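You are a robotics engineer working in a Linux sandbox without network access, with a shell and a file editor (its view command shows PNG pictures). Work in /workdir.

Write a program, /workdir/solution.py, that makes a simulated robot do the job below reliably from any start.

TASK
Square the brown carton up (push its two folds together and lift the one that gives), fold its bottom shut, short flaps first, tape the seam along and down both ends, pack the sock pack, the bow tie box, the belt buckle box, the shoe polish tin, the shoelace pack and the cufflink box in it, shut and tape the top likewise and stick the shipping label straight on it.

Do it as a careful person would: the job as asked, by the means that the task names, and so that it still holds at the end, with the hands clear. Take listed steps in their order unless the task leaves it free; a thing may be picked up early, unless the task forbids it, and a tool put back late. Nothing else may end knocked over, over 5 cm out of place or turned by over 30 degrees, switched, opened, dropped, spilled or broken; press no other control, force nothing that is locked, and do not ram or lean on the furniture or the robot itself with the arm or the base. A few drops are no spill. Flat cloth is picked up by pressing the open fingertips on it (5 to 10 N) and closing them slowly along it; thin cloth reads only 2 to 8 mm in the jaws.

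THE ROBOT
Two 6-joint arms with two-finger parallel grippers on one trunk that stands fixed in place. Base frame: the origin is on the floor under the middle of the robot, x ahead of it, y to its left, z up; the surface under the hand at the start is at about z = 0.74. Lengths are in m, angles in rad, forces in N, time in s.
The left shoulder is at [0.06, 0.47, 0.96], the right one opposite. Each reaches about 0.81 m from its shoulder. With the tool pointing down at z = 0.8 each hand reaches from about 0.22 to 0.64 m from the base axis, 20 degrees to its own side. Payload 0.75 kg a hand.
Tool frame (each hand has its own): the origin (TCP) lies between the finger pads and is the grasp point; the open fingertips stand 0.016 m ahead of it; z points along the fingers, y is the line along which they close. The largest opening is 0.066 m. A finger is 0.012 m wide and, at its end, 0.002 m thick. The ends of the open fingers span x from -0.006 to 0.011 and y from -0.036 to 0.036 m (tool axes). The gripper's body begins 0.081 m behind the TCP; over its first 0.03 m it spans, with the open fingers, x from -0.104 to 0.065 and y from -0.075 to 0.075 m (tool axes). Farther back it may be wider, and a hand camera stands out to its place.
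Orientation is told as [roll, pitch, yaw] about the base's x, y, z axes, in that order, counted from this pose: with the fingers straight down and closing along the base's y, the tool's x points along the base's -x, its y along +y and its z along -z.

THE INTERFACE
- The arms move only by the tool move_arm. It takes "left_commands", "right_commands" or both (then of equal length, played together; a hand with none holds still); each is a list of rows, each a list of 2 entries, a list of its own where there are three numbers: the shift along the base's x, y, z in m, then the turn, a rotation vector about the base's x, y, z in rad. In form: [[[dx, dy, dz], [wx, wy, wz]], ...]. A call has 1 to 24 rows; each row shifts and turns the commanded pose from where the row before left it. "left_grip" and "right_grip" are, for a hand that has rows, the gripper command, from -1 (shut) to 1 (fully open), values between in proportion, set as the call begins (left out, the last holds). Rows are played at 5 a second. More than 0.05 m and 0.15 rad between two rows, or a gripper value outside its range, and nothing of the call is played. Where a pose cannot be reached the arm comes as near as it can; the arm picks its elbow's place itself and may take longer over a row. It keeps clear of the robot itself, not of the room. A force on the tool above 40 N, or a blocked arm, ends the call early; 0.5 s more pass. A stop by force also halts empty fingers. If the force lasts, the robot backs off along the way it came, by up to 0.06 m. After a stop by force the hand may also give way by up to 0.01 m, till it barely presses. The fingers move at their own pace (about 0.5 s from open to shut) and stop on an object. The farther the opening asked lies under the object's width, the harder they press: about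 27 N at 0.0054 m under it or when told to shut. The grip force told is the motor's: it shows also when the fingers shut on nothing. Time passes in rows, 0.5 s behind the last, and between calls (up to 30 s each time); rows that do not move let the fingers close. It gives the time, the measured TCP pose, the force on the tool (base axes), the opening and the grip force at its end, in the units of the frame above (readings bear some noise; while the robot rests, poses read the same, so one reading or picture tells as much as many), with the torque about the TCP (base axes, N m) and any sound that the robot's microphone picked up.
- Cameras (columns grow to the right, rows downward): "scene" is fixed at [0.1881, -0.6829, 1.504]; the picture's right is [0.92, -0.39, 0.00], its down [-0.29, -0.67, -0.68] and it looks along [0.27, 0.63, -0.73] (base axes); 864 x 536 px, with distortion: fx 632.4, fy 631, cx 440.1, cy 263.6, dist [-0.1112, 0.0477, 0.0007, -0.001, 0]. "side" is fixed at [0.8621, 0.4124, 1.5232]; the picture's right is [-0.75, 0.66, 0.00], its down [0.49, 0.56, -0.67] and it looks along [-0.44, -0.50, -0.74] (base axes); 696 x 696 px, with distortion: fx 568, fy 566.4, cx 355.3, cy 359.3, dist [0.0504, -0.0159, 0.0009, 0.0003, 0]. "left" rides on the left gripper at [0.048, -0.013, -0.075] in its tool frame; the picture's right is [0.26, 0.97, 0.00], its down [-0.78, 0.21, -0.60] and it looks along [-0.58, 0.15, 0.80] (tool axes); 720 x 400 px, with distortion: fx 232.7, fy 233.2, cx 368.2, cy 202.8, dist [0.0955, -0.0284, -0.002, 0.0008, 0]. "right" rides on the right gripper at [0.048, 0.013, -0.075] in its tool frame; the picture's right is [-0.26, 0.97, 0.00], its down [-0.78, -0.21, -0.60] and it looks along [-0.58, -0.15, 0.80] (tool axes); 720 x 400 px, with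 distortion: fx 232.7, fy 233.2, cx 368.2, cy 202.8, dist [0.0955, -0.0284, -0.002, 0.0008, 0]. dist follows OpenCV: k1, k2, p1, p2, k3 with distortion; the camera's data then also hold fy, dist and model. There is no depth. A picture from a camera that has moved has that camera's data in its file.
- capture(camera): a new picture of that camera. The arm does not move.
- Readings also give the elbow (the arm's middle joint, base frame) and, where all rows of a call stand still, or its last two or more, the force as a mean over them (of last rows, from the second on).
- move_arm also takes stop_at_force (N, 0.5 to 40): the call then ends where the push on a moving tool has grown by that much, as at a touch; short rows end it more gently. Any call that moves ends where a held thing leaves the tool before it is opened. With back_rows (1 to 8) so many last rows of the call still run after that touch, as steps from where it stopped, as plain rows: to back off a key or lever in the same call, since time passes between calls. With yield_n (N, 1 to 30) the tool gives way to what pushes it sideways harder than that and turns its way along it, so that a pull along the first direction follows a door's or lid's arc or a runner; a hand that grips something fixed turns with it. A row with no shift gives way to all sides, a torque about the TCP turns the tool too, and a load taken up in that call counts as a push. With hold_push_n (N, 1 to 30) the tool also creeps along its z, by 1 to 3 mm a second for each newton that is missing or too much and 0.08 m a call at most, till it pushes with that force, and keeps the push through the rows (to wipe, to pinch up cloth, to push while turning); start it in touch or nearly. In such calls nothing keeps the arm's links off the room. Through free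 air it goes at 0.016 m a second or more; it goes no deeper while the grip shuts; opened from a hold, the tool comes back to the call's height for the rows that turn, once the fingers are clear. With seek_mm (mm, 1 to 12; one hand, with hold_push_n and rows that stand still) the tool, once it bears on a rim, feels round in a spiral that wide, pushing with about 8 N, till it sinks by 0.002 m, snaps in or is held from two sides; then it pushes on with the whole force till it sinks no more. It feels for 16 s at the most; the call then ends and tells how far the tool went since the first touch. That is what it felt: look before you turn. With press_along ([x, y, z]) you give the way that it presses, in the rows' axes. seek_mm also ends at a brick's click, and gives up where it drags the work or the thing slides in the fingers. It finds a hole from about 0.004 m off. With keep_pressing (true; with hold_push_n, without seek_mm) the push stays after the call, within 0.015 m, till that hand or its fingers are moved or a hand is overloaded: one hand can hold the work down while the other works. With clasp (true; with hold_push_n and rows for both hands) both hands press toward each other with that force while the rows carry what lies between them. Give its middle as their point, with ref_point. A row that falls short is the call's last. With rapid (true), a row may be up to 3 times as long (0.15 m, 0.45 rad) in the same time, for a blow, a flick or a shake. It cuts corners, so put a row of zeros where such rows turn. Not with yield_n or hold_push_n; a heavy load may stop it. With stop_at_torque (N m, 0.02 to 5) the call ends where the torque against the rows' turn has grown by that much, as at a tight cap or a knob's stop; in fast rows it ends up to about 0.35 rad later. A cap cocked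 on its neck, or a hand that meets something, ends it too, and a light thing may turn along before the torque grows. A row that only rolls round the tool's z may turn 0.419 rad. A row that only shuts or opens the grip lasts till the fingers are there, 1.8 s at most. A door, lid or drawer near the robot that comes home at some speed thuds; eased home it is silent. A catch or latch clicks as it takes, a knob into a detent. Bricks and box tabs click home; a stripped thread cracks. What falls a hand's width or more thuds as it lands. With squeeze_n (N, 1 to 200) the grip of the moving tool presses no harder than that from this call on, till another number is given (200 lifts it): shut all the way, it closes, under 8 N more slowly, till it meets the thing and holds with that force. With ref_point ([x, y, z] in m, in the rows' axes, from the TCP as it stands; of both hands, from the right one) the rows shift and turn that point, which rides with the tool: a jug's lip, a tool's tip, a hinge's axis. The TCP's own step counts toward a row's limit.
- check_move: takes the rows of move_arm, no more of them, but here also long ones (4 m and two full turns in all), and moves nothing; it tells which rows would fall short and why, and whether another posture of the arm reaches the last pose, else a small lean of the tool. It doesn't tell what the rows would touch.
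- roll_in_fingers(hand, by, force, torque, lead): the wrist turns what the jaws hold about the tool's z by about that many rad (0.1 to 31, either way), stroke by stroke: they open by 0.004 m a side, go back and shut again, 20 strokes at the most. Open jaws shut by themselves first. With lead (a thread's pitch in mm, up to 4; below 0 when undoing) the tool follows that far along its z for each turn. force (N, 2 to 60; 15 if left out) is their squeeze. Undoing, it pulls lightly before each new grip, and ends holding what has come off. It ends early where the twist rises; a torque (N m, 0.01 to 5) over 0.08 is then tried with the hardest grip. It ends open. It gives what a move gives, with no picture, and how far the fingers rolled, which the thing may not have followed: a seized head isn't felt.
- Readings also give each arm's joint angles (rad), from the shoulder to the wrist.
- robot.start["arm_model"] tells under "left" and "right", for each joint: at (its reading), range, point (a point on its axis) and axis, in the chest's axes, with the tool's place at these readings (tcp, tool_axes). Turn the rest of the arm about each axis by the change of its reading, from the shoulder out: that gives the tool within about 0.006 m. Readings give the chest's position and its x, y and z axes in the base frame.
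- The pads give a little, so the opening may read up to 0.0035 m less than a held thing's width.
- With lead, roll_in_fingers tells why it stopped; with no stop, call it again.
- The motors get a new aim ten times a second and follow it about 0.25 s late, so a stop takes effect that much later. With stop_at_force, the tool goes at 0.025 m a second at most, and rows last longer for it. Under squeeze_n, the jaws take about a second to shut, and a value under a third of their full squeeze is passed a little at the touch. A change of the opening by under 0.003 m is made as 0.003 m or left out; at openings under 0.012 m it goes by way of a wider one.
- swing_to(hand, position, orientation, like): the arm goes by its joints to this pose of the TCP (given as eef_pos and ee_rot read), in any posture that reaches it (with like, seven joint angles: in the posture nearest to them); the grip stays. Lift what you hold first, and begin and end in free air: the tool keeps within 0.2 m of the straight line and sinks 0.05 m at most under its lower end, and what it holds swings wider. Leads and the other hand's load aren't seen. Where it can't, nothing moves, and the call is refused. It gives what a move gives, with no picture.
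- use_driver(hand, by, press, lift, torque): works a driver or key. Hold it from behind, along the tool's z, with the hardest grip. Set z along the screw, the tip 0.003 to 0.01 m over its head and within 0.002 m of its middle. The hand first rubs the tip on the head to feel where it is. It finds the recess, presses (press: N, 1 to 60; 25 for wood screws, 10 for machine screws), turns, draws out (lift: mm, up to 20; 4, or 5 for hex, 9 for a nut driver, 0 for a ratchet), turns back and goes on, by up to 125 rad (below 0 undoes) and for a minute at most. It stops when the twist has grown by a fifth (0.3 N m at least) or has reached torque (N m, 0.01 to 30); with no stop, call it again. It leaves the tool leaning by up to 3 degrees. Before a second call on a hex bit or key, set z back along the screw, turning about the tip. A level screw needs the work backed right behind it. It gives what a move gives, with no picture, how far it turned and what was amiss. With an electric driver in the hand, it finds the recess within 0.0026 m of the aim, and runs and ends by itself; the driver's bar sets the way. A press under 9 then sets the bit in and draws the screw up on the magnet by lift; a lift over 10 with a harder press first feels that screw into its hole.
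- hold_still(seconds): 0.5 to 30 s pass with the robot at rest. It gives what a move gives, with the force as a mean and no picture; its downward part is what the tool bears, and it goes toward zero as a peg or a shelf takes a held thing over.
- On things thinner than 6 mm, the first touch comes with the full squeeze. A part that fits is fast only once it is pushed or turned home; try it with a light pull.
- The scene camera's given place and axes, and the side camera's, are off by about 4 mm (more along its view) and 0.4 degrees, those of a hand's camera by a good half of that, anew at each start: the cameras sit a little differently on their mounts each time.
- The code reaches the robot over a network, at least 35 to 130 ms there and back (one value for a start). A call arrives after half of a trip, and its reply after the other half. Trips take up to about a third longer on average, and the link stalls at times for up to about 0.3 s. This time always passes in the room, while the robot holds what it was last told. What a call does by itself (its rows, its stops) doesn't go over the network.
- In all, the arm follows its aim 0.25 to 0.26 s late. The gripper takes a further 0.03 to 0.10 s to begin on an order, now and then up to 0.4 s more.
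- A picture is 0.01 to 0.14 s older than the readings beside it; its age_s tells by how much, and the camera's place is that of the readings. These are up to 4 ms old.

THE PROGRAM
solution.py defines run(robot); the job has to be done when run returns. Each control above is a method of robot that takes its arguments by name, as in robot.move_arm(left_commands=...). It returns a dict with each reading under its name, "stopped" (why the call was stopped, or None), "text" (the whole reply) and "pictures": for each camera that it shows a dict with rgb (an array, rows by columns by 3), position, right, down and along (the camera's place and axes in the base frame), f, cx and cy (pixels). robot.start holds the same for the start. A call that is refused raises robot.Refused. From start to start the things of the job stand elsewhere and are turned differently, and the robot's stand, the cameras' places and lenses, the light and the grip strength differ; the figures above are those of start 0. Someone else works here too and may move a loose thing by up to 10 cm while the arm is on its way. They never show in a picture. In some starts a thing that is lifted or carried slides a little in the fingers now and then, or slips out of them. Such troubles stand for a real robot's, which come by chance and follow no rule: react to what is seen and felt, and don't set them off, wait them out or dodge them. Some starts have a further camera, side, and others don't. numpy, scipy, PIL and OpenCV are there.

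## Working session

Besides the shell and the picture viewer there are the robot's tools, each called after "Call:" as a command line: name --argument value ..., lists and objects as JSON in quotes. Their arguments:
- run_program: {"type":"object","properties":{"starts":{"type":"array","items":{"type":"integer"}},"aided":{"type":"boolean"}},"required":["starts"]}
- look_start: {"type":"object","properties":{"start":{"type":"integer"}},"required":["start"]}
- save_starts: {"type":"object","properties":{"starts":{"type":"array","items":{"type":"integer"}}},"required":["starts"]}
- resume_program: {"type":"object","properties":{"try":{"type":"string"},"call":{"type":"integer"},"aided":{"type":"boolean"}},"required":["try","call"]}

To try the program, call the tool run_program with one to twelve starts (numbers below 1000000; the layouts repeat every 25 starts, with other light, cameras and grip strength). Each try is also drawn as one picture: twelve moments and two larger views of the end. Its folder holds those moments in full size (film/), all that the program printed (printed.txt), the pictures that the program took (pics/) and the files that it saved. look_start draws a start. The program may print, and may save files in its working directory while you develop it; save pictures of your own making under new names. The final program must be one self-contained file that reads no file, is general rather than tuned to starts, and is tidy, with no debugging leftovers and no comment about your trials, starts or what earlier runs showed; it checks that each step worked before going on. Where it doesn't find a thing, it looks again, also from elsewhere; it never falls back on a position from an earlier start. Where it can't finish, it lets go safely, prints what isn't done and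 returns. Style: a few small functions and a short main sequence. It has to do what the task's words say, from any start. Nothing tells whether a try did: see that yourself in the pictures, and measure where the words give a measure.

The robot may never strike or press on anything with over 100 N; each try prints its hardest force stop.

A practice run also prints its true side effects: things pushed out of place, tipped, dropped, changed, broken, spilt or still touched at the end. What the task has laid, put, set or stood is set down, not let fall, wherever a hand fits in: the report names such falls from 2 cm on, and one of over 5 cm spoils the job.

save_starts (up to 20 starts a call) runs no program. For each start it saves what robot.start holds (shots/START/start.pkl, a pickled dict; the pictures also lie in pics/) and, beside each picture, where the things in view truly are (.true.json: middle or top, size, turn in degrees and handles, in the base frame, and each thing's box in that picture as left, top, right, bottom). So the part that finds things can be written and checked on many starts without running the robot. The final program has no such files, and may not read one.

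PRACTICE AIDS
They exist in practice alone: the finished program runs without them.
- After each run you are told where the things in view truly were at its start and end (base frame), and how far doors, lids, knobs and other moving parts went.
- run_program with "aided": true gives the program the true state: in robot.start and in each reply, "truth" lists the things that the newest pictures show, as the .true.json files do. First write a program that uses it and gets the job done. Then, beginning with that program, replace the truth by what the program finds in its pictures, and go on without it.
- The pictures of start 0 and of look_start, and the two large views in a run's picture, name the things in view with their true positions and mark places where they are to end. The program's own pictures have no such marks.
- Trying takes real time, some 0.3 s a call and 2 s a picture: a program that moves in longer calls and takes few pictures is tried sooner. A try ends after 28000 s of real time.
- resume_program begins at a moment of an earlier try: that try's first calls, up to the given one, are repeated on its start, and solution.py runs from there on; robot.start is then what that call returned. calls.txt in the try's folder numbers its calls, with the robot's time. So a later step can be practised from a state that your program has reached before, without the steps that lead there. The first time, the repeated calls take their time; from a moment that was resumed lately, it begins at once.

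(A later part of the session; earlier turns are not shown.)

```bash
cd /workdir && cat src/a_geometry.py src/b_arm.py src/c_plan.py
```

```text
"""Set up a folding carton, tape its bottom, pack it, tape its top and label it.

Poses are pairs (position, axes) in the base frame, solids are triples (middle, axes, half sizes), and a place is
x, y and a heading on the table. Both arms and the cameras are first calibrated on the flat carton's outline.
"""
import contextlib
import copy
import cv2
import numpy as np
from scipy import ndimage
from scipy.optimize import least_squares, minimize
from scipy.spatial.transform import Rotation
SECTION='Geometry'
X,Y,Z=np.eye(3); NO_PUSH=np.zeros(3); DOWN=np.diag([-1.,1,-1]); TABLE=0.74; rad=np.radians
class Trouble(Exception):
    """Something that keeps a step from being done."""
class Unreachable(Trouble):
    """A pose or a way that an arm cannot take."""
def rx(a): c,s=np.cos(a),np.sin(a); return np.array([[1,0,0],[0,c,-s],[0,s,c]])
def ry(a): c,s=np.cos(a),np.sin(a); return np.array([[c,0,s],[0,1,0],[-s,0,c]])
def rz(a): c,s=np.cos(a),np.sin(a); return np.array([[c,-s,0],[s,c,0],[0,0,1]])
def rv(vector): return Rotation.from_rotvec(vector).as_matrix()
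def turn_of(M): return Rotation.from_matrix(M).as_rotvec()
def norm(v): return np.linalg.norm(v,axis=-1)
def unit(v): return np.asarray(v,float)/norm(v)
def ramp(x,zero,one): return np.clip((x-zero)/(one-zero),0,1)
def wrap(angle,period=2*np.pi): return (angle+period/2)%period-period/2
def spot(place,height=0): return np.array([place[0],place[1],TABLE+height])
def tool(z,y):
    """Axes with the given z and a y as near as may be to the given one."""
    z=unit(z); y=unit(y-z*np.dot(y,z)); return np.column_stack([np.cross(y,z),y,z])
def up(pose,height): return pose[0]+Z*height,pose[1]
def block(low,high): return np.add(low,high)/2,np.eye(3),np.subtract(high,low)/2
def corners(solid): return solid[0]+CORNERS*solid[2]@solid[1].T
def stack(solids): return tuple(np.array(part) for part in zip(*solids))
def gaps(spheres,stacked):
    """Distance of each sphere (x, y, z, radius) from each of the stacked solids."""
    middles,axes,halves=stacked; out=np.abs(np.einsum('sbi,bij->sbj',spheres[:,None,:3]-middles,axes))-halves
    return norm(np.maximum(out,0))+np.minimum(out.max(2),0)-spheres[:,3:]
def apart(spheres,others): return (norm(spheres[:,None,:3]-others[:,:3])-spheres[:,3:]-others[:,3]).min()
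def footing(solid,others):
    """Distance of a solid's footprint from some upright solids."""
    grid=np.array([[x,y,0] for x in np.linspace(-1,1,5) for y in np.linspace(-1,1,5)]); points=spot(solid[0],0.003)+grid*solid[2]@solid[1].T
    return gaps(np.column_stack([points,np.zeros(len(points))]),stack(others)).min()
SECTION='The arms'
SIDE={'left':-1,'right':1}; UPPER_ARM=np.array([0.05955,0,0.3]); FOREARM=0.3; WRIST=0.1997; FLANGE=np.array([[0,0,1.],[0,1,0],[-1,0,0]])
LOW=np.array([-3.054,-1.815,0.035,-3.054,-1.833,-3.054]); HIGH=np.array([3.054,1.222,3.107,3.054,2.199,3.054])
PARK=np.array([-1.3,-0.6,2.35,0,0.7,0])
NOTE='How far each joint trails its aim through friction (rad) and gives under load (rad per N m).'
FRICTION=np.array([5.,13,10,5,3,7])*0.001; GIVE=np.array([12.5,6,4,13,7,20])*0.001; MOST_BIAS=GIVE*[5,6,4,1.5,2,0.5]
def shoulder(hand): return np.array([0.06,-0.47*SIDE[hand],0.96])
def chain(hand,q):
    """The tool's pose, and a point on each joint's axis with that axis."""
    side=SIDE[hand]; base=shoulder(hand); A=rz(side*q[0]); B=A@ry(q[1]); C=B@ry(q[2]-np.pi/2); D=C@rx(side*q[3]); E=D@ry(q[4]); F=E@rx(side*q[5])
    elbow=base+B@UPPER_ARM; wrist=elbow+C[:,0]*FOREARM; axes=[side*A[:,2],A[:,1],B[:,1],side*C[:,0],D[:,1],side*E[:,0]]
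    return wrist+F[:,0]*WRIST,F@FLANGE,np.array([base,base,elbow,wrist,wrist,wrist]),np.array(axes)
def inverse(hand,p,M,near):
    """The joints for a tool pose, with the wrist flipped the way that is nearer to `near`."""
    side=SIDE[hand]; wrist=p-M[:,2]*WRIST-shoulder(hand); upper=norm(UPPER_ARM); far=np.clip(norm(wrist),0.01,upper+FOREARM-0.0001)
    crook=np.arctan2(UPPER_ARM[0],UPPER_ARM[2]); inner=np.arccos(np.clip((upper**2+far**2-FOREARM**2)/(2*upper*far),-1,1))
    yaw=np.arctan2(wrist[1],wrist[0]); lift=np.arctan2(norm(wrist[:2]),wrist[2])-inner-crook
    elbow=np.pi-np.arccos((upper**2+FOREARM**2-far**2)/(2*upper*FOREARM))+crook
    W=(rz(yaw)@ry(lift+elbow-np.pi/2)).T@M@FLANGE.T; bend=np.arccos(np.clip(W[0,0],-1,1))
    both=[np.array([side*yaw,lift,elbow,side*np.arctan2(k*W[1,0],-k*W[2,0]),k*bend,side*np.arctan2(k*W[0,1],k*W[0,2])]) for k in (1,-1)]
    return min(both,key=lambda q:np.abs(q-near).sum())
def told_pose(reply,hand): return np.array(reply[hand+'_eef_pos']),Rotation.from_euler('xyz',reply[hand+'_ee_rot']).as_matrix()@DOWN
class Arm:
    """One soft arm: where it is meant to be (q), how it is off (errors), and what it holds and pushes with."""
    def __init__(s,name,reply):
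        s.name=name; s.errors=np.zeros(18); s.grip=1; s.halt(reply); s.let_go()
    def read(s,reply): return inverse(s.name,*told_pose(reply,s.name),np.delete(reply[s.name+'_joint angles'],2))
    def halt(s,reply):
        """Take up from wherever the arm has been stopped."""
        s.q=s.read(reply); s.sent=told_pose(reply,s.name); s.in_step=False; s.way=np.zeros(6); s.pushed=NO_PUSH; s.relax()
    def relax(s): s.push=NO_PUSH; s.give=np.zeros(3); s.bias=np.zeros(6)
    def let_go(s): s.held=np.zeros((0,4)); s.lever=np.zeros(3); s.load=np.zeros(3),0; s.widest=1
    def pose(s,q=None,errors=None):
        """The tool's true pose; the errors are the joints' offsets and the shoulder's shift and turn."""
        errors=s.errors if errors is None else errors; p,M=chain(s.name,(s.q if q is None else q)+errors[:6])[:2]; base=shoulder(s.name); B=rv(errors[9:12])
        return base+B@(p-base)+errors[6:9],B@M
    def solve(s,pose,near):
        base=shoulder(s.name); B=rv(s.errors[9:12]).T
        q=inverse(s.name,base+B@(pose[0]-s.errors[6:9]-base),B@pose[1],near+s.errors[:6])-s.errors[:6]
        if (q<LOW+0.03).any() or (q>HIGH-0.03).any() or q[2]<0.5: raise Unreachable(f'the {s.name} hand cannot reach {pose[0].round(2)}')
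        return q
    def follow(s,pose,last):
        """Joints for a pose close by; where the wrist is straight they give up a little of its turn."""
        try:
            q=s.solve(pose,last)
            if np.abs(q-last).max()<0.3: return q
        except Unreachable:
            if abs(last[4])>0.3: raise
        q=last
        for _ in range(7):
            p,M=s.pose(q); points,axes=chain(s.name,q+s.errors[:6])[2:]; miss=pose[0]-p; twist=turn_of(pose[1]@M.T)
            J=np.vstack([np.cross(axes,p-points).T*1000,axes.T*60,np.eye(6)*3])
            q=np.clip(q+np.linalg.lstsq(J,np.r_[miss*1000,twist*60,(last-q)*3],rcond=None)[0],LOW+0.03,HIGH-0.03)
        if norm(miss)>0.002 or norm(twist)>0.06: raise Unreachable(f'the {s.name} hand cannot pass {pose[0].round(2)}')
        return q
    def track(s,poses,step=0.03,q=None):
        """Joints along straight lines through the poses."""
        q=s.q if q is None else q; path=[]
        for (p,M),goal in zip([s.pose(q)]+poses,poses):
            shift=goal[0]-p; turn=turn_of(goal[1]@M.T); n=int(max(norm(shift)/step,norm(turn)/0.1))+1
            for k in range(1,n+1): q=s.follow((p+shift*k/n,rv(turn*k/n)@M),q); path.append(q)
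        return path
    def can_track(s,poses):
        try: return bool(s.track(poses))
        except Unreachable: return False
    def sweep(s,goal): return list(np.linspace(s.q,goal,int(np.abs(goal-s.q).max()/0.1)+2)[1:])
    def aim(s,q,part=1):
        """The pose to command so that the arm comes to q in spite of friction, weight and its push."""
        s.way=np.clip(s.way+(q-s.q)/0.002,-1,1); s.q=q; p,M,points,axes=chain(s.name,q); force=s.pushed*(1-part)+s.push*part
        if part==1: s.pushed=s.push
        def torque(at,force): return np.cross(axes,p+M@at-points)@force
        lead=torque(-0.1*Z,Z)*[0,0.055,0,0.16,0.12,0]+GIVE*(torque(s.load[0],Z*s.load[1])+torque(s.lever,force))
        return chain(s.name,np.clip(q+FRICTION*s.way+s.bias+lead,LOW+0.005,HIGH-0.005))[:2]
class Rig:
    """The robot with both its arms. Moves take each hand's way under that hand's name."""
    def __init__(s,robot):
        s.robot=robot; s.reply=robot.start; s.arms={hand:Arm(hand,s.reply) for hand in SIDE}; s.left,s.right=s.arms.values(); s.scene_errors=np.zeros(6); s.heard=''
    def call(s,name,**arguments):
        s.reply=getattr(s.robot,name)(**arguments); s.heard+=s.reply['text'].partition('heard:')[2].partition('\n')[0]
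        if 'left the tool' in s.reply['text']: s.left.halt(s.reply); s.right.halt(s.reply)
        return s.reply
    def other(s,arm): return s.left if arm is s.right else s.right
    def at(s,arm): return arm.pose(arm.read(s.reply))
    def width(s,arm): return s.reply[arm.name+'_width']
    def wait(s,seconds): s.call('hold_still',seconds=seconds)
    def play(s,**paths):
        """Go through lists of joints; tells whether nothing stopped the arms."""
        n=max(map(len,paths.values())); rows={hand:[] for hand in paths}
        for k in range(n):
            steps={}
            for hand,path in paths.items():
                arm=s.arms[hand]; p,M=arm.aim(path[min(k,len(path)-1)],(k+1)/n); steps[hand]=np.array([p-arm.sent[0],turn_of(M@arm.sent[1].T)]); arm.sent=p,M
            parts=int(max((norm(step)/[0.049,0.148]).max() for step in steps.values()))+1
            for hand,step in steps.items(): rows[hand]+=[(step/parts).tolist()]*parts
        for k in range(0,len(rows[hand]),24):
            reply=s.call('move_arm',**{hand+'_commands':rows[hand][k:k+24] for hand in paths},**{hand+'_grip':s.arms[hand].grip for hand in paths})
            if reply['stopped'] or 'out of reach' in reply['text']:
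                for hand in paths: s.arms[hand].halt(reply)
                return False
        return True
    def grip(s,arm,grip):
        """Move the fingers and return their opening."""
        arm.grip=grip; s.play(**{arm.name:[arm.q]*5}); return s.width(arm)
    def go(s,step=0.015,**ways):
        """Go straight to a pose, or through a list of poses."""
        return s.play(**{hand:s.arms[hand].track(way if isinstance(way,list) else [way],step) for hand,way in ways.items()})
    def settle(s,*arms,within=0.002):
        """Make up for what the resting arms are off."""
        for _ in range(3):
            todo={}
            for arm in arms:
                lag=arm.q-arm.read(s.reply); (p,M),(p_now,M_now)=arm.pose(),s.at(arm); big=np.abs(lag)>0.0015
                if norm(p-p_now)>within or norm(turn_of(M@M_now.T))>5*within:
                    arm.bias+=np.clip(lag,-0.03,0.03)*big; arm.way=np.where(big&(arm.way*lag<0),0.7*np.sign(lag),arm.way); todo[arm.name]=[arm.q]
            if not todo or not s.play(**todo): return
    def servo(s,**ways):
        """Go through lists of steps (pose, push, normal), a call each, making up for what the soft joints have lagged.
        Where a normal is given the hand keeps its push along it and finds its own place.
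        Tells whether all went through, with no stop and no jaws pried open."""
        for steps in zip(*ways.values()):
            steps={s.arms[hand]:step for hand,step in zip(ways,steps)}
            for arm,step in steps.items(): arm.push=step[1]
            if not s.go(0.012,**{arm.name:(step[0][0]+arm.give,step[0][1]) for arm,step in steps.items()}): return False
            for arm,((p,M),_,*normals) in steps.items():
                p_now,M_now=s.at(arm)
                for normal in normals:
                    arm.give=np.clip(arm.give+normal*(normal@(p_now-p-arm.give+(M_now-M)@arm.lever)),-0.02,0.02); arm.q=arm.follow((p+arm.give,M),arm.q)
                lag=arm.q-arm.read(s.reply); arm.bias=np.clip(arm.bias+0.7*lag*(np.abs(lag)>0.0015),-MOST_BIAS,MOST_BIAS)
                if s.width(arm)>arm.widest: return False
        return True
    def steer(s,**ways):
        """Servo through poses in free air."""
        return s.servo(**{hand:[(pose,NO_PUSH) for pose in way] for hand,way in ways.items()})
    def swing(s,arm,q):
        """Let the robot itself take an arm to these joints, which also brings the commanded pose back in step."""
        before=arm.q; p,M=arm.aim(q); angles=Rotation.from_matrix(M@DOWN.T).as_euler('xyz')
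        try: reply=s.call('swing_to',hand=arm.name,position=p.tolist(),orientation=angles.tolist(),like=np.insert(q,2,0).tolist())
        except s.robot.Refused: arm.q=before; return s.play(**{arm.name:arm.sweep(q)})
        arm.sent=p,M; arm.in_step=True
        if reply['stopped']: arm.halt(reply)
        return arm.in_step
    def slew(s,arm,goal):
        """Straight move of the joints; rows cannot pass a straight wrist, so that stretch is swung."""
        path=arm.sweep(goal); least=0.12 if min(arm.q[4],goal[4])>0.12 else 0.3
        while path:
            bent=[abs(q[4])>least for q in path]
            if bent[0] and abs(arm.q[4])>least and arm.in_step: n=(bent+[False]).index(False); fine=s.play(**{arm.name:path[:n]})
            else: n=min((bent+[True]).index(True)+1,len(path),10); fine=s.swing(arm,path[n-1])
            if not fine: return False
            if np.abs(arm.read(s.reply)-arm.q).max()>0.5 and abs(arm.q[4])>0.12: arm.halt(s.reply); return False
            path=path[n:]
        return True
    def shoot(s,name): return View(s,name,s.robot.capture(camera=name)['pictures'][name])
SECTION='Ways through free air'
NOTE='Spheres (x, y, z, radius) that cover a finger and the rest of the hand, in tool axes.'
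FINGER=np.array([[.002,.002,.012,.005],[.001,.005,-.002,.010],[0,.008,-.02,.016],[.012,.011,-.043,.016],[-.012,.011,-.043,.016],[0,.01,-.065,.021]])
PALM=np.array([[0,y,-.086,.023] for y in (-.058,-.03,0,.03,.058)]+[[0,0,-.115,.04],[0,.03,-.115,.028],[0,-.03,-.115,.028],[0,0,-.16,.035],[0,0,-.2,.042],[-.094,0,-.112,.033],[-.055,0,-.125,.02],[.055,0,-.08,.016],[.04,0,-.095,.016]])
FINGERTIPS=np.array([[x,y,0.016] for x in (-0.004,0.007) for y in (-0.002,0.002)]); TIP=FINGERTIPS.mean(0)
NOTE="The layer of things on the table and what stands behind it; the robot's deck and the axes of its shoulders."
ROOM=[block([-1,-2,0],[2,2,.82]),block([.69,-2,0],[2,2,1.06])]
TRUNK=stack([block([-.5,-.62,0],[.16,.62,.83])]+[block(shoulder(hand)-Z*0.13,shoulder(hand)) for hand in SIDE])
WRISTS=np.array([[0,0,1.5,*wrist] for wrist in [(0,1,0),(0,-1,0),(2,-1,-2),(2,1,-2),(-2,1,2),(-2,-1,2),(3,1,0),(-3,1,0),(2,1,2),(-2,1,-2)]])
def poke(point,normal,M):
    """Pose in which the shut fingertips, turned as M, touch a point of a face."""
    return point-M@TIP-normal*((FINGERTIPS-TIP)@M.T@normal).min(),M
def attitude(spin,across,along):
    """Axes of a hand that points down, spun by some degrees and slanted by two slopes."""
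    return tool([across,along,-1],rz(rad(spin))@Y)
def raised(arm,pose,height):
    """A pose above the given one, leant towards the shoulder if the arm needs that."""
    axis=unit(np.cross(pose[0]-shoulder(arm.name),Z))
    for lean in np.arange(0,0.7,0.1):
        p,M=pose[0]+Z*height,rv(axis*lean)@pose[1]
        if norm(p-M[:,2]*WRIST-shoulder(arm.name))<0.58: break
    return p,M
def lift_off(rig,arm):
    """Take a hand that is not parked straight up from whatever it touches."""
    arm.relax(); way=[rig.at(arm),raised(arm,rig.at(arm),0.05)]
    if not np.allclose(arm.q,PARK) and arm.can_track(way): rig.go(**{arm.name:way})
def body(arm,q,grip=None):
    """Spheres that cover the arm, its hand and what the hand holds."""
    p,M,points,_=chain(arm.name,q+arm.errors[:6]); finger=FINGER+[0,0.0165*((arm.grip if grip is None else grip)+1),0,0]
    hand=np.vstack([finger,finger*[1,-1,1,1],PALM,arm.held]); links=np.vstack([np.linspace(points[2],points[3],7)[:-1],np.linspace(points[2],points[0],7)[1:4]])
    return np.vstack([np.column_stack([p+hand[:,:3]@M.T,hand[:,3]]),np.column_stack([links,np.full(len(links),0.042)])])
def own_room(spheres):
    """How much farther a body keeps from the trunk than the robot insists on, and its hand from its own upper arm."""
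    return min((gaps(spheres[:-3],TRUNK)-[0.012,0.118,0.118]).min(),apart(spheres[:-9],spheres[-3:]))
def room_for(arm,pose,stacked,grip):
    """How far the arm keeps from the solids at a pose, less a little if its elbow or wrist is nearly straight."""
    for near in WRISTS[:3]:
        try: q=arm.solve(pose,near)
        except Unreachable: continue
        spheres=body(arm,q,grip); return min(gaps(spheres,stacked).min(),2*own_room(spheres),0.012)-0.01*ramp(q[2],0.9,0.5)-0.01*ramp(abs(q[4]),0.5,0.1)
    return -1
def join(start,goal,clear):
    """Grow a random tree of clear joint moves from either end until the two meet."""
    trees=[[[start]],[[goal]]]; chance=np.random.default_rng(0); low=LOW+[1.6,.7,.55,.05,2.2 if min(start[4],goal[4])>0 else .05,.05]
    for k in range(1500):
        q=start+(goal-start)*chance.random()+chance.normal([0,-.25,0,0,0,0],np.array([.3,.35,.3,.5,.5,.5])*(1+k/300)); q=np.clip(q,low,HIGH-[1,.05,.3,.05,.05,.05])
        near=min(trees[k%2],key=lambda way:np.abs(way[-1]-q).sum()); q=near[-1]+(q-near[-1])*min(1,chance.uniform(0.15,1.5)/np.abs(q-near[-1]).max())
        if clear(near[-1],q):
            trees[k%2].append(near+[q]); far=min(trees[1-k%2],key=lambda way:np.abs(way[-1]-q).sum())
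            if clear(q,far[-1]): return (near+[q]+far[::-1])[::1-2*(k%2)]
    raise Unreachable('there is no free way for the arm')
def route(arm,goal,other,solids):
    """Corners of a joint path to the goal that keeps clear of the solids and of the other arm."""
    stacked=stack(ROOM+solids); them=body(other,other.q)
    def room(q):
        mine=body(arm,q); return np.r_[gaps(mine,stacked).min(0),apart(mine,them)-0.015,own_room(mine)+0.015]
    ends=[(q,room(q)) for q in (arm.q,goal)]
    def free(q): return (room(q)>=np.min([np.minimum(0.025,there-0.004+0.03*np.abs(q-end).max()) for end,there in ends],0)).all()
    def clear(a,b):
        n=int(np.abs((b-a)*[1,1,1,.5,.6,.35]).max()/0.035)+1
        return all(free(a+(b-a)*k/n) for k in sorted(range(1,n+1),key=lambda k:-(k&-k)))
    if clear(arm.q,goal): return [goal]
    way=join(arm.q,goal,clear)
    for _ in range(2):
        rest=[q for a,b in zip(way,way[1:]) for q in ((a+b)/2,b)]; way=way[:1]
        while rest:
            k=next(k for k in reversed(range(len(rest))) if k==0 or clear(way[-1],rest[k])); way.append(rest[k]); rest=rest[k+1:]
    return way[1:]
def posture(arm,poses,fits=lambda path:True):
    """Joints for the first of the poses from which all of them can be followed."""
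    seen=[]; paths=[]; trouble=Unreachable(f'the {arm.name} arm has no fit posture')
    for near in WRISTS:
        try:
            q=arm.solve(poses[0],near)
            if not any(np.allclose(q,other) for other in seen): seen.append(q); paths.append(np.array([q]+arm.track(poses[1:],q=q)))
        except Unreachable as why: trouble=why
    paths=[path for path in paths if fits(path) and min(own_room(body(arm,q,0)) for q in path)>-0.002]
    if not paths: raise trouble
    return min(paths,key=lambda path:np.abs(np.diff(path,axis=0)).sum()+0.3*np.abs(path[0]-arm.q).sum()+0.5*np.abs(path[:,3]).max())[0]
def travel(rig,arm,goal,solids,grip=None):
    """Bring an arm through free air to some joints, or to the start of a list of poses."""
    q=posture(arm,goal) if isinstance(goal,list) else goal; arm.relax()
    if grip is not None and grip!=arm.grip: rig.grip(arm,grip)
    for _ in range(4):
        if np.allclose(arm.q,q) or all(rig.slew(arm,corner) for corner in route(arm,q,rig.other(arm),solids)): return
    raise Unreachable(f'the {arm.name} arm is held up on its way')
```

```bash
cd /workdir && cat src/j_tape.py src/z_main.py src/i_flaps.py
```

```text
SECTION='Taping'
ROLLER=0.011; END=LONG/2+BOARD; TAIL=0.053
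class Seat:
    """How the gun sits in the right hand: turned about the line of the jaws, and slid along and across its handle.
    Points of the held gun are given from the middle of its roller."""
    def __init__(s,arm,slip=(0,0,0)):
        s.slip=np.array(slip); s.grip=np.array([-0.188+slip[1],0.034,-0.003+slip[2]]); s.M=ry(-rad(37)-slip[0])@DOWN@rz(np.pi); s.arm=arm
    def hand(s,p,G): return p+G@s.grip,G@s.M
    def in_tool(s,points): return (points-s.grip)@s.M
    def load(s):
        """Tell the arm what it now holds."""
        spheres=np.array([[0,0,0,.03],[-.103,.059,0,.06],[-.045,.025,0,.035],[-.24,.034,0,.016],[-.285,.034,0,.016]])
        s.arm.held=np.column_stack([s.in_tool(spheres[:,:3]),spheres[:,3]]); s.arm.lever=s.in_tool(np.zeros(3)); s.arm.load=s.in_tool(np.array([-0.11,0.045,0])),3.0; return s
    def over(s,box,along,height,lean):
        """Hand pose that puts the roller there in the seam's plane, with the handle leant forward by some degrees."""
        return s.hand(*box.at(np.array([0,along,height+BOARD/2]),rx(-rad(lean))@np.column_stack([-Z,-Y,-X])))
def measure_seat(rig):
    """See how the gun hangs, with the left hand's camera looking at it along the seam."""
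    views=[rig.shoot('scene'),rig.shoot('left')]; p,M=rig.at(rig.right)
    web=np.vstack([drum(Gun.roller,ROLLER+0.001,0.024),drum([0.04,-0.035,0.029],0.001,0.024)])
    def model(slip):
        seat=Seat(rig.right,slip); placed=[p+seat.in_tool(points-Gun.roller)@M.T for points in (Gun.handle,Gun.roll,web)]; return [(BLUE,placed[:1]),(CARD,placed[1:])]
    slip,share=match(views,model,[(turn,0,0.004) for turn in np.arange(-0.2,0.6,0.1)],[0.05,0.003,0.003])
    if share<0.3 or rig.width(rig.right)<0.012: raise Trouble('the tape gun has slipped from the hand')
    return Seat(rig.right,slip).load()
def gun_way(arm,gun,place,heights):
    """Poses that hold the lying gun by its handle, nose up above the table, and the joints for the first of them."""
    p,K=gun.frame(place); p,M=Seat(arm).hand(p+K@gun.roller,K)
    for turn in rad([0,4,-4,7,-7,10,-10,14,-14]):
        way=[(p+Z*height,rz(turn)@rv(-4.5*max(height,0)*K@Y)@M) for height in heights]
        try: return way,posture(arm,way,lambda path:np.abs(path[:,[3,5]]).max()<2.92 and path[:,4].min()>0.16)
        except Unreachable: continue
    raise Unreachable('the tape gun is out of reach')
def take_gun(job):
    rig=job.rig; right=rig.right; gun=job.gun
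    for _ in range(4):
        q=gun_way(right,gun,gun.place,(0.06,0,0.08))[1]; travel(rig,right,q,job.around(),0.6)
        if job.look_for(gun,right)>0.015: continue
        travel(rig,right,q,job.around())
        gun.home=gun.place if gun.home is None else gun.home; way,_=gun_way(right,gun,gun.place,(0.06,0,0.08)); rig.go(0.01,right=way[1]); rig.settle(right)
        if 0.015<rig.grip(right,-1)<0.026 and Seat(right).load() and rig.go(0.012,right=way[2]) and rig.width(right)>0.015: return
        right.let_go(); rig.grip(right,0.6); rig.go(right=way[0])
    raise Trouble('the tape gun could not be picked up')
def put_gun(job):
    """Lay the gun back where it was first taken from."""
    rig=job.rig; right=rig.right; gun=job.gun
    for _ in range(3):
        if not len(right.held): take_gun(job)
        way,q=gun_way(right,gun,gun.home,(0.09,0.004,-0.002,0.06)); Seat(right).load(); travel(rig,right,q,job.around(gun))
        rig.go(0.012,right=way[1]); right.let_go(); rig.go(0.01,right=way[2]); rig.grip(right,0.6); rig.go(right=way[3]); gun.place=gun.home; job.look_for(gun,right)
        if norm(gun.place[:2]-gun.home[:2])<0.03 and abs(wrap(gun.place[2]-gun.home[2]))<rad(15): return
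    raise Trouble('the tape gun could not be put back')
def hold_pose(box,astride,height=0):
    """The left hand's pose that holds the long flaps down: astride the seam near its end, or beside the tape."""
    point,M=([0,0.08,0],tool([0,-1,-1],X)) if astride else ([0.045,0,0],attitude(170,-0.45,-0.35))
    return box.at(*poke(point+Z*(height+BOARD/2),Z,M))
def hold_down(job,astride):
    """Press the long flaps down with the left hand; tells whether they have come flat."""
    rig=job.rig; left=rig.left; box=job.box; top=0.075 if astride else 0.04; flat=hold_pose(box,astride)
    travel(rig,left,[hold_pose(box,astride,top),flat],job.around(job.gun),1 if astride else -1)
    rig.servo(left=[(hold_pose(box,astride,height),-Z*astride*np.interp(height,[0,0.04,0.055],[13,7,0])) for height in np.arange(top-0.02,0,-0.015)])
    for force in (17,20,23) if astride else (9,):
        rig.servo(left=[(flat,-Z*force,Z)]*2)
        if left.give[2]<0.002: break
    box.flaps[::2]=90; return left.give[2]<0.006
def brace(rig,force):
    """Have the holding hand also push sideways, against the roller."""
    rig.left.push=force+Z*rig.left.push[2]; return rig.go(left=rig.left.pose())
def lift_hold(job): lift_off(job.rig,job.rig.left); job.park(job.rig.left)
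def feel_wall(rig,at,ahead,reach,width):
    """Reach on towards the far end wall until it has pried the jaws to a width; returns the reach."""
    while rig.width(rig.right)<width and reach<-END+0.045:
        reach+=0.004
        if not rig.servo(right=[(at(reach,-TAIL,-8),np.interp(reach+END,[-0.012,0],[0,4])*ahead)]): break
    return reach
def roll_up(rig,at,ahead):
    """Press the roller on the far end wall and roll up it, reaching further while no tape is heard to come off the roll, and
    go on over the first half of the seam. A weak grip has to be pried further for that."""
    right=rig.right; shut=rig.width(right); pry=np.interp(rig.reply['right_grip_force'],[17,20,26],[0.0022,0.0015,0.0005]); brace(rig,-2*ahead); rig.heard=''
    touch=feel_wall(rig,at,ahead,-END-0.02,shut+0.00025); reach=feel_wall(rig,at,ahead,touch,shut+pry)
    for _ in range(3):
        for height in np.linspace(-TAIL,-0.013,6)[1:]:
            rips=rig.heard.count('rip')
            if not rig.servo(right=[(at(reach,height,-8),4*ahead)]): return False
            reach+=0.0015*(rig.heard.count('rip')==rips and rig.width(right)<shut+0.003)
        if rig.heard.count('rip')>1: break
        rig.servo(right=[(at(reach,height,-8),4*ahead) for height in (-0.033,-TAIL)])
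    else: return False
    steps=[(np.interp(height,[-0.01,0.007],[reach,touch+0.005]),height,np.interp(height,[0,0.012],[4,0])) for height in (-0.006,0.001,0.009,0.019)]
    if not rig.servo(right=[(at(along,height,-8),force*ahead) for along,height,force in steps]): return False
    right.relax(); rig.steer(right=[at(touch+0.011,0.019,-8)]*2); right.relax()
    return rig.servo(right=[(at(along,ROLLER,np.interp(along,[-0.12,0],[-8,0])),-6*Z,Z) for along in np.r_[touch+0.011,np.linspace(touch+0.011,0.03,9)]])
def roll_down(job,at,ahead):
    """Roll along the rest of the seam while the holding hand changes its place, and down the near end wall, where the
    roller sinks as the jaws are pried."""
    rig=job.rig; right=rig.right; lift_hold(job); shut=rig.width(right)
    if not rig.servo(right=[(at(along,ROLLER,np.interp(along,[0.04,0.115],[0,63])),-5*Z,Z) for along in np.linspace(0.045,END-0.008,6)]): return False
    hold_down(job,False); right.bias=np.zeros(6)
    if not rig.servo(right=[(at(END+0.002,ROLLER,63),-3*Z),(at(END+0.012,0.008,63),NO_PUSH),(at(END+0.017,-0.004,63),NO_PUSH)]): return False
    right.bias=np.zeros(6); brace(rig,4*ahead)
    for height in (-0.004,-0.006,*np.linspace(-0.015,-TAIL,6)):
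        if not rig.servo(right=[(at(END+ROLLER,height,63),-6*ahead,ahead)]): return False
        if height-17*(rig.width(right)-shut)<0.001-TAIL: break
    right.relax(); p,M=at(END+0.04,height,63); rig.go(0.012,right=(p,M)); return True
def lay_tape(job):
    """Roll one strip up the far end wall, along the seam and down the near end wall, and snap it off there."""
    rig=job.rig; right=rig.right; box=job.box; K=rz(box.place[2]); seat=Seat(right)
    def at(*where): return seat.over(box,*where)
    travel(rig,right,[at(-END-0.03,0.03,-8),at(-END-0.03,-TAIL,-8),at(-END,ROLLER,-8),at(0,ROLLER,0),at(END,ROLLER,63),at(END+0.03,-TAIL,63)],job.around(job.gun))
    if not rig.left.in_step: raise Trouble('the hold on the flaps was lost')
    seat=measure_seat(rig); rig.steer(right=[at(-END-0.03,-0.02,-8),at(-END-0.03,-TAIL,-8),at(-END-0.02,-TAIL,-8)]); right.widest=rig.width(right)+0.005
    laid=roll_up(rig,at,K@Y) and roll_down(job,at,K@Y); right.widest=1; brace(rig,NO_PUSH)
    if not laid: lift_off(rig,right)
    p,M=right.pose(); rig.go(right=(p+K@[-0.11,0.01,0.02],M)); lift_hold(job)
def shows_tape(view,point,across,normal):
    """Whether a spot of a face is redder than the card on both its sides, as tape is even where it gleams."""
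    spots=point+np.outer([-0.052,0,0.052],across)
    if not view.sees(spots).all() or unit(view.position-point)@normal<0.15: return False
    patch=np.mgrid[-0.006:0.007:0.002,-0.004:0.005:0.002].reshape(2,-1).T@[across,np.cross(across,normal)]
    red,green,blue=np.log([[view.sample(channel,middle+patch).mean() for middle in spots] for channel in cv2.split(view.rgb+np.float32(2))]); brighter=red[1]-red[::2]
    on_card=(red-blue)[::2]>0.2+np.log(view.grey[0]/view.grey[2]); redder=(brighter-green[1]+green[::2]+np.minimum(brighter,0.1)>0.1)|(brighter-blue[1]+blue[::2]>0.5)
    return (on_card&redder).all()
def tape_gaps(box,views):
    """At how many points of the seam, and of the end walls below it, no view shows tape."""
    K=rz(box.place[2]); line=[(along,BOARD/2,Z) for along in np.linspace(-0.11,0.11,12)]+[(end*END,-depth,end*Y) for end in (-1,1) for depth in (0.012,0.031,0.046)]
    return sum(not any(shows_tape(view,box.at(np.array([0,along,height]))[0],K@X,K@normal) for view in views) for along,height,normal in line)
def taped(job):
    rig=job.rig; box=job.box; job.look_at_box(2,50); views=[rig.shoot('scene')]
    for arm,along,stands in ((rig.left,END,[(0.17,0,0.17,0)]),(rig.right,-END,[(0.05,-0.19,0.13,0)]),(rig.right,-0.03,SPYING),(rig.left,0.03,SPYING),(rig.right,-END,[(0.08,-0.17,0.19,0)])):
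        views+=look(rig,arm,box.at(np.array([0,along,-0.01]))[0],stands,job.around()); job.park(arm)
        if not tape_gaps(box,views): return True
    return False
def tape(job):
    for _ in range(3):
        bring_back(job,0.024)
        if hold_down(job,True) and not job.box_moved():
            take_gun(job)
            if not job.rig.left.in_step: lift_off(job.rig,job.rig.left); hold_down(job,True)
            lay_tape(job); put_gun(job)
        else: lift_hold(job)
        if taped(job): return
    raise Trouble('the tape does not cover the seam and both ends')
SECTION='The job'
STEPS=[('find the things',survey),('square the carton',square),('stand it bottom up',stand_up),('spread the bottom flaps',set_up),('fold the bottom shut',shut_flaps),('tape the bottom',tape),
       ('lay it down',lay_down),('stand it top up',stand_up),('spread the top flaps',set_up),('pack the goods',pack),('fold the top shut',shut_flaps),('tape the top',tape),
       ('stick the label on',stick_label)]
def withdraw(job):
    """Lift the hands, put back whatever they hold, and take them away from the table."""
    rig=job.rig
    for arm in rig.arms.values():
        if rig.width(arm)<0.012: arm.let_go(); rig.grip(arm,max(arm.grip,-0.5))
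        lift_off(rig,arm)
    if job.carried: put_back(job)
    job.park(rig.left)
    if len(rig.right.held): put_gun(job)
    job.park(rig.right)
def do(job,step):
    """Do a step; if it meets trouble, take the hands away, look afresh and try it again."""
    for _ in range(3):
        try: return step(job)
        except (Trouble,job.rig.robot.Refused):
            withdraw(job)
            if job.box: job.look_at_box(10,30)
    step(job)
def run(robot):
    job=Job(robot)
    for done,(_,step) in enumerate(STEPS):
        try: do(job,step)
        except Exception as trouble: print(f'Stopped because {trouble}. Not done:',', '.join(name for name,_ in STEPS[done:])); break
    with contextlib.suppress(Trouble,robot.Refused): withdraw(job)
SECTION='Folding the flaps'
NOTE='The force (N) that a fingertip needs to bend a flap.'
CREASE={'long':5.5,'short':4.0}
def on_flap(box,out,angle,M,face=1):
    """Fingertip pose on the flap of the wall that faces `out`, on its outer or inner face, and the way to push it."""
    tilt=rad(angle); normal=face*(np.sin(tilt)*Z+np.cos(tilt)*out); hinge=out*[SHORT+BOARD,LONG+BOARD,0]/2-Z*0.004*abs(out[1])
    point=hinge+np.interp(angle,[0,90,130],[0.064,0.052,0.045])*(np.cos(tilt)*Z-np.sin(tilt)*out)+normal*BOARD/2
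    return box.at(*poke(point,normal,M)),-rz(box.place[2])@normal
def flap_step(box,kind,hand,angle,effort=0):
    """Pose and push of one hand while both bend a pair of flaps."""
    def by_angle(*values): return np.interp(angle,[0,90,160],values)
    if kind=='long': M=attitude(170,-0.7,-0.42) if hand=='left' else attitude(-10,0.55,0.3)
    else: M=attitude(90,0,-by_angle(0.45,0.25,-0.06)) if hand=='left' else attitude(-90,by_angle(0.45,0.1,0),by_angle(0.3,0.25,-0.04))
    pose,way=on_flap(box,-SIDE[hand]*(X if kind=='long' else Y),angle,M); return pose,way*effort*CREASE[kind]
def fold(job,kind,deepest):
    """Bend a pair of flaps from their rest to an angle or till one jams, a hand on each, and let them spring back."""
    rig=job.rig; box=job.box; pair={'left':2,'right':0} if kind=='long' else {'left':1,'right':3}; n=max(round((deepest-box.flaps[list(pair.values())].min())/10),2); angles={}
    def way(hand,*ends): return [flap_step(box,kind,hand,angle)[0] for angle in np.linspace(*ends)]
    for hand,arm in rig.arms.items():
        rest=min(box.flaps[pair[hand]],deepest-30); angles[hand]=np.r_[rest+np.array([-25 if kind=='long' else -35,-18,-11,-4,4]),np.linspace(rest+12,deepest,n)]
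        poses=way(hand,angles[hand][0],deepest,12); travel(rig,arm,[raised(arm,poses[0],0.05)]+poses,job.around(),1 if (hand,kind)==('left','short') else -1)
    job.check_box()
    for k,effort in enumerate([0,0,0,0,0.35,0.7]+[1]*(n-1)):
        steps={hand:flap_step(box,kind,hand,angles[hand][k],effort) for hand in SIDE}
        if not rig.servo(**{hand:[step] for hand,step in steps.items()}): break
        if any((pose[0]-rig.at(rig.arms[hand])[0])@push>0.018*CREASE[kind] for hand,(pose,push) in steps.items()): break
    rig.wait(4); rig.left.relax(); rig.right.relax(); back={}
    for hand,arm in rig.arms.items():
        reached=angles[hand][k]; box.flaps[pair[hand]]=max(0.58*reached,box.flaps[pair[hand]]); poses=way(hand,reached-12,reached*0.5-7,5); back[hand]=poses+[raised(arm,poses[-1],0.06)]
    rig.go(0.012,**back)
def flap_pinch(box,angle,lift=0):
    """The right hand's pose that pinches the nearer long flap from above."""
    bent=ry(rad(angle)); return box.at(bent@Z*(0.055+lift)-X*(SHORT+BOARD)/2,bent@attitude(-90,0,0.35))
def carry_and_spread(job):
    """Carry the open carton by a flap to where both hands can work on it, bend its long flaps outward, and draw the
    far one sideways as far as the carton is out of square."""
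    rig=job.rig; left,right=rig.left,rig.right; box=job.box; there=Carton(BENCH,True,box.sealed); near,far=box.flaps[::2]; shift=BENCH-box.place; shift[2]=wrap(shift[2],np.pi)
    way=[flap_pinch(box,near,0.06),flap_pinch(box,near)]+[up(flap_pinch(Carton(box.place+shift*part,True,box.sealed),near),0.012) for part in np.linspace(0,1,7)]+[flap_pinch(there,near)]
    travel(rig,right,way+[flap_pinch(there,-40)],job.around(),0)
    if job.box_moved(): return
    rig.go(right=way[1]); rig.settle(right)
    if rig.grip(right,-1)>0.0008:
        rig.go(0.012,right=way[2:]); rig.settle(right); box.place=BENCH.copy()
        def inside(angle,drawn=0):
            (p,M),push=on_flap(box,X,angle,attitude(-90,-0.3,-0.5),-1); return (p+rz(BENCH[2])@Y*SHORT*np.cos(box.corner)*(drawn-0.5),M),push
        travel(rig,left,[raised(left,inside(far+35)[0],0.05)]+[inside(angle)[0] for angle in (far+35,0,-40)],job.around(),-1); rig.go(0.012,left=[inside(far+35)[0],inside(far+15)[0]])
        steps=list(zip([*np.linspace(near,-40,6),-40],[*np.linspace(far,-40,6),-40],[0,2,3.2,3.7,4.1,4.5,4.5],[0,0,0.2,0.5,0.8,1,1.2]))
        rig.servo(left=[(inside(angle,drawn)[0],inside(angle)[1]*force) for _,angle,force,drawn in steps],right=[(flap_pinch(box,angle),-inside(0)[1]*force) for angle,_,force,_ in steps])
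        left.relax(); right.relax(); rig.go(left=[inside(angle,1)[0] for angle in (-30,-20,0,15)],right=[flap_pinch(box,angle) for angle in (-32,-25,-21,-21)]); box.flaps[::2]=-18
    rig.grip(right,0); rig.go(left=raised(left,left.pose(),0.05),right=back_off(right.pose(),0.07))
def is_set_up(box): return on_bench(box) and box.flaps[::2].max()<-7
def set_up(job):
    box=job.box; clear(job,[])
    for askew in rad([5,6,7,8]):
        carry_and_spread(job); job.look_at_box(6,20)
        if is_set_up(box) and abs(box.corner-np.pi/2)<askew: return
    raise Trouble('the carton could not be set up for folding')
def shut_flaps(job):
    """Fold the short flaps, so far that they stay flat, and then the long ones."""
    box=job.box
    for flat in (80,70,55,55):
        if not is_set_up(box): set_up(job)
        if box.flaps[1::2].min()<80: fold(job,'short',160); job.look_at_box(6,80)
        if box.flaps[1::2].min()<flat or not on_bench(box,0.03): continue
        fold(job,'long',90); job.look_at_box(4,60)
        if box.flaps[::2].min()>38: return
        box.flaps[1::2]=np.minimum(box.flaps[1::2],64)
    raise Trouble('the flaps would not fold shut')
```

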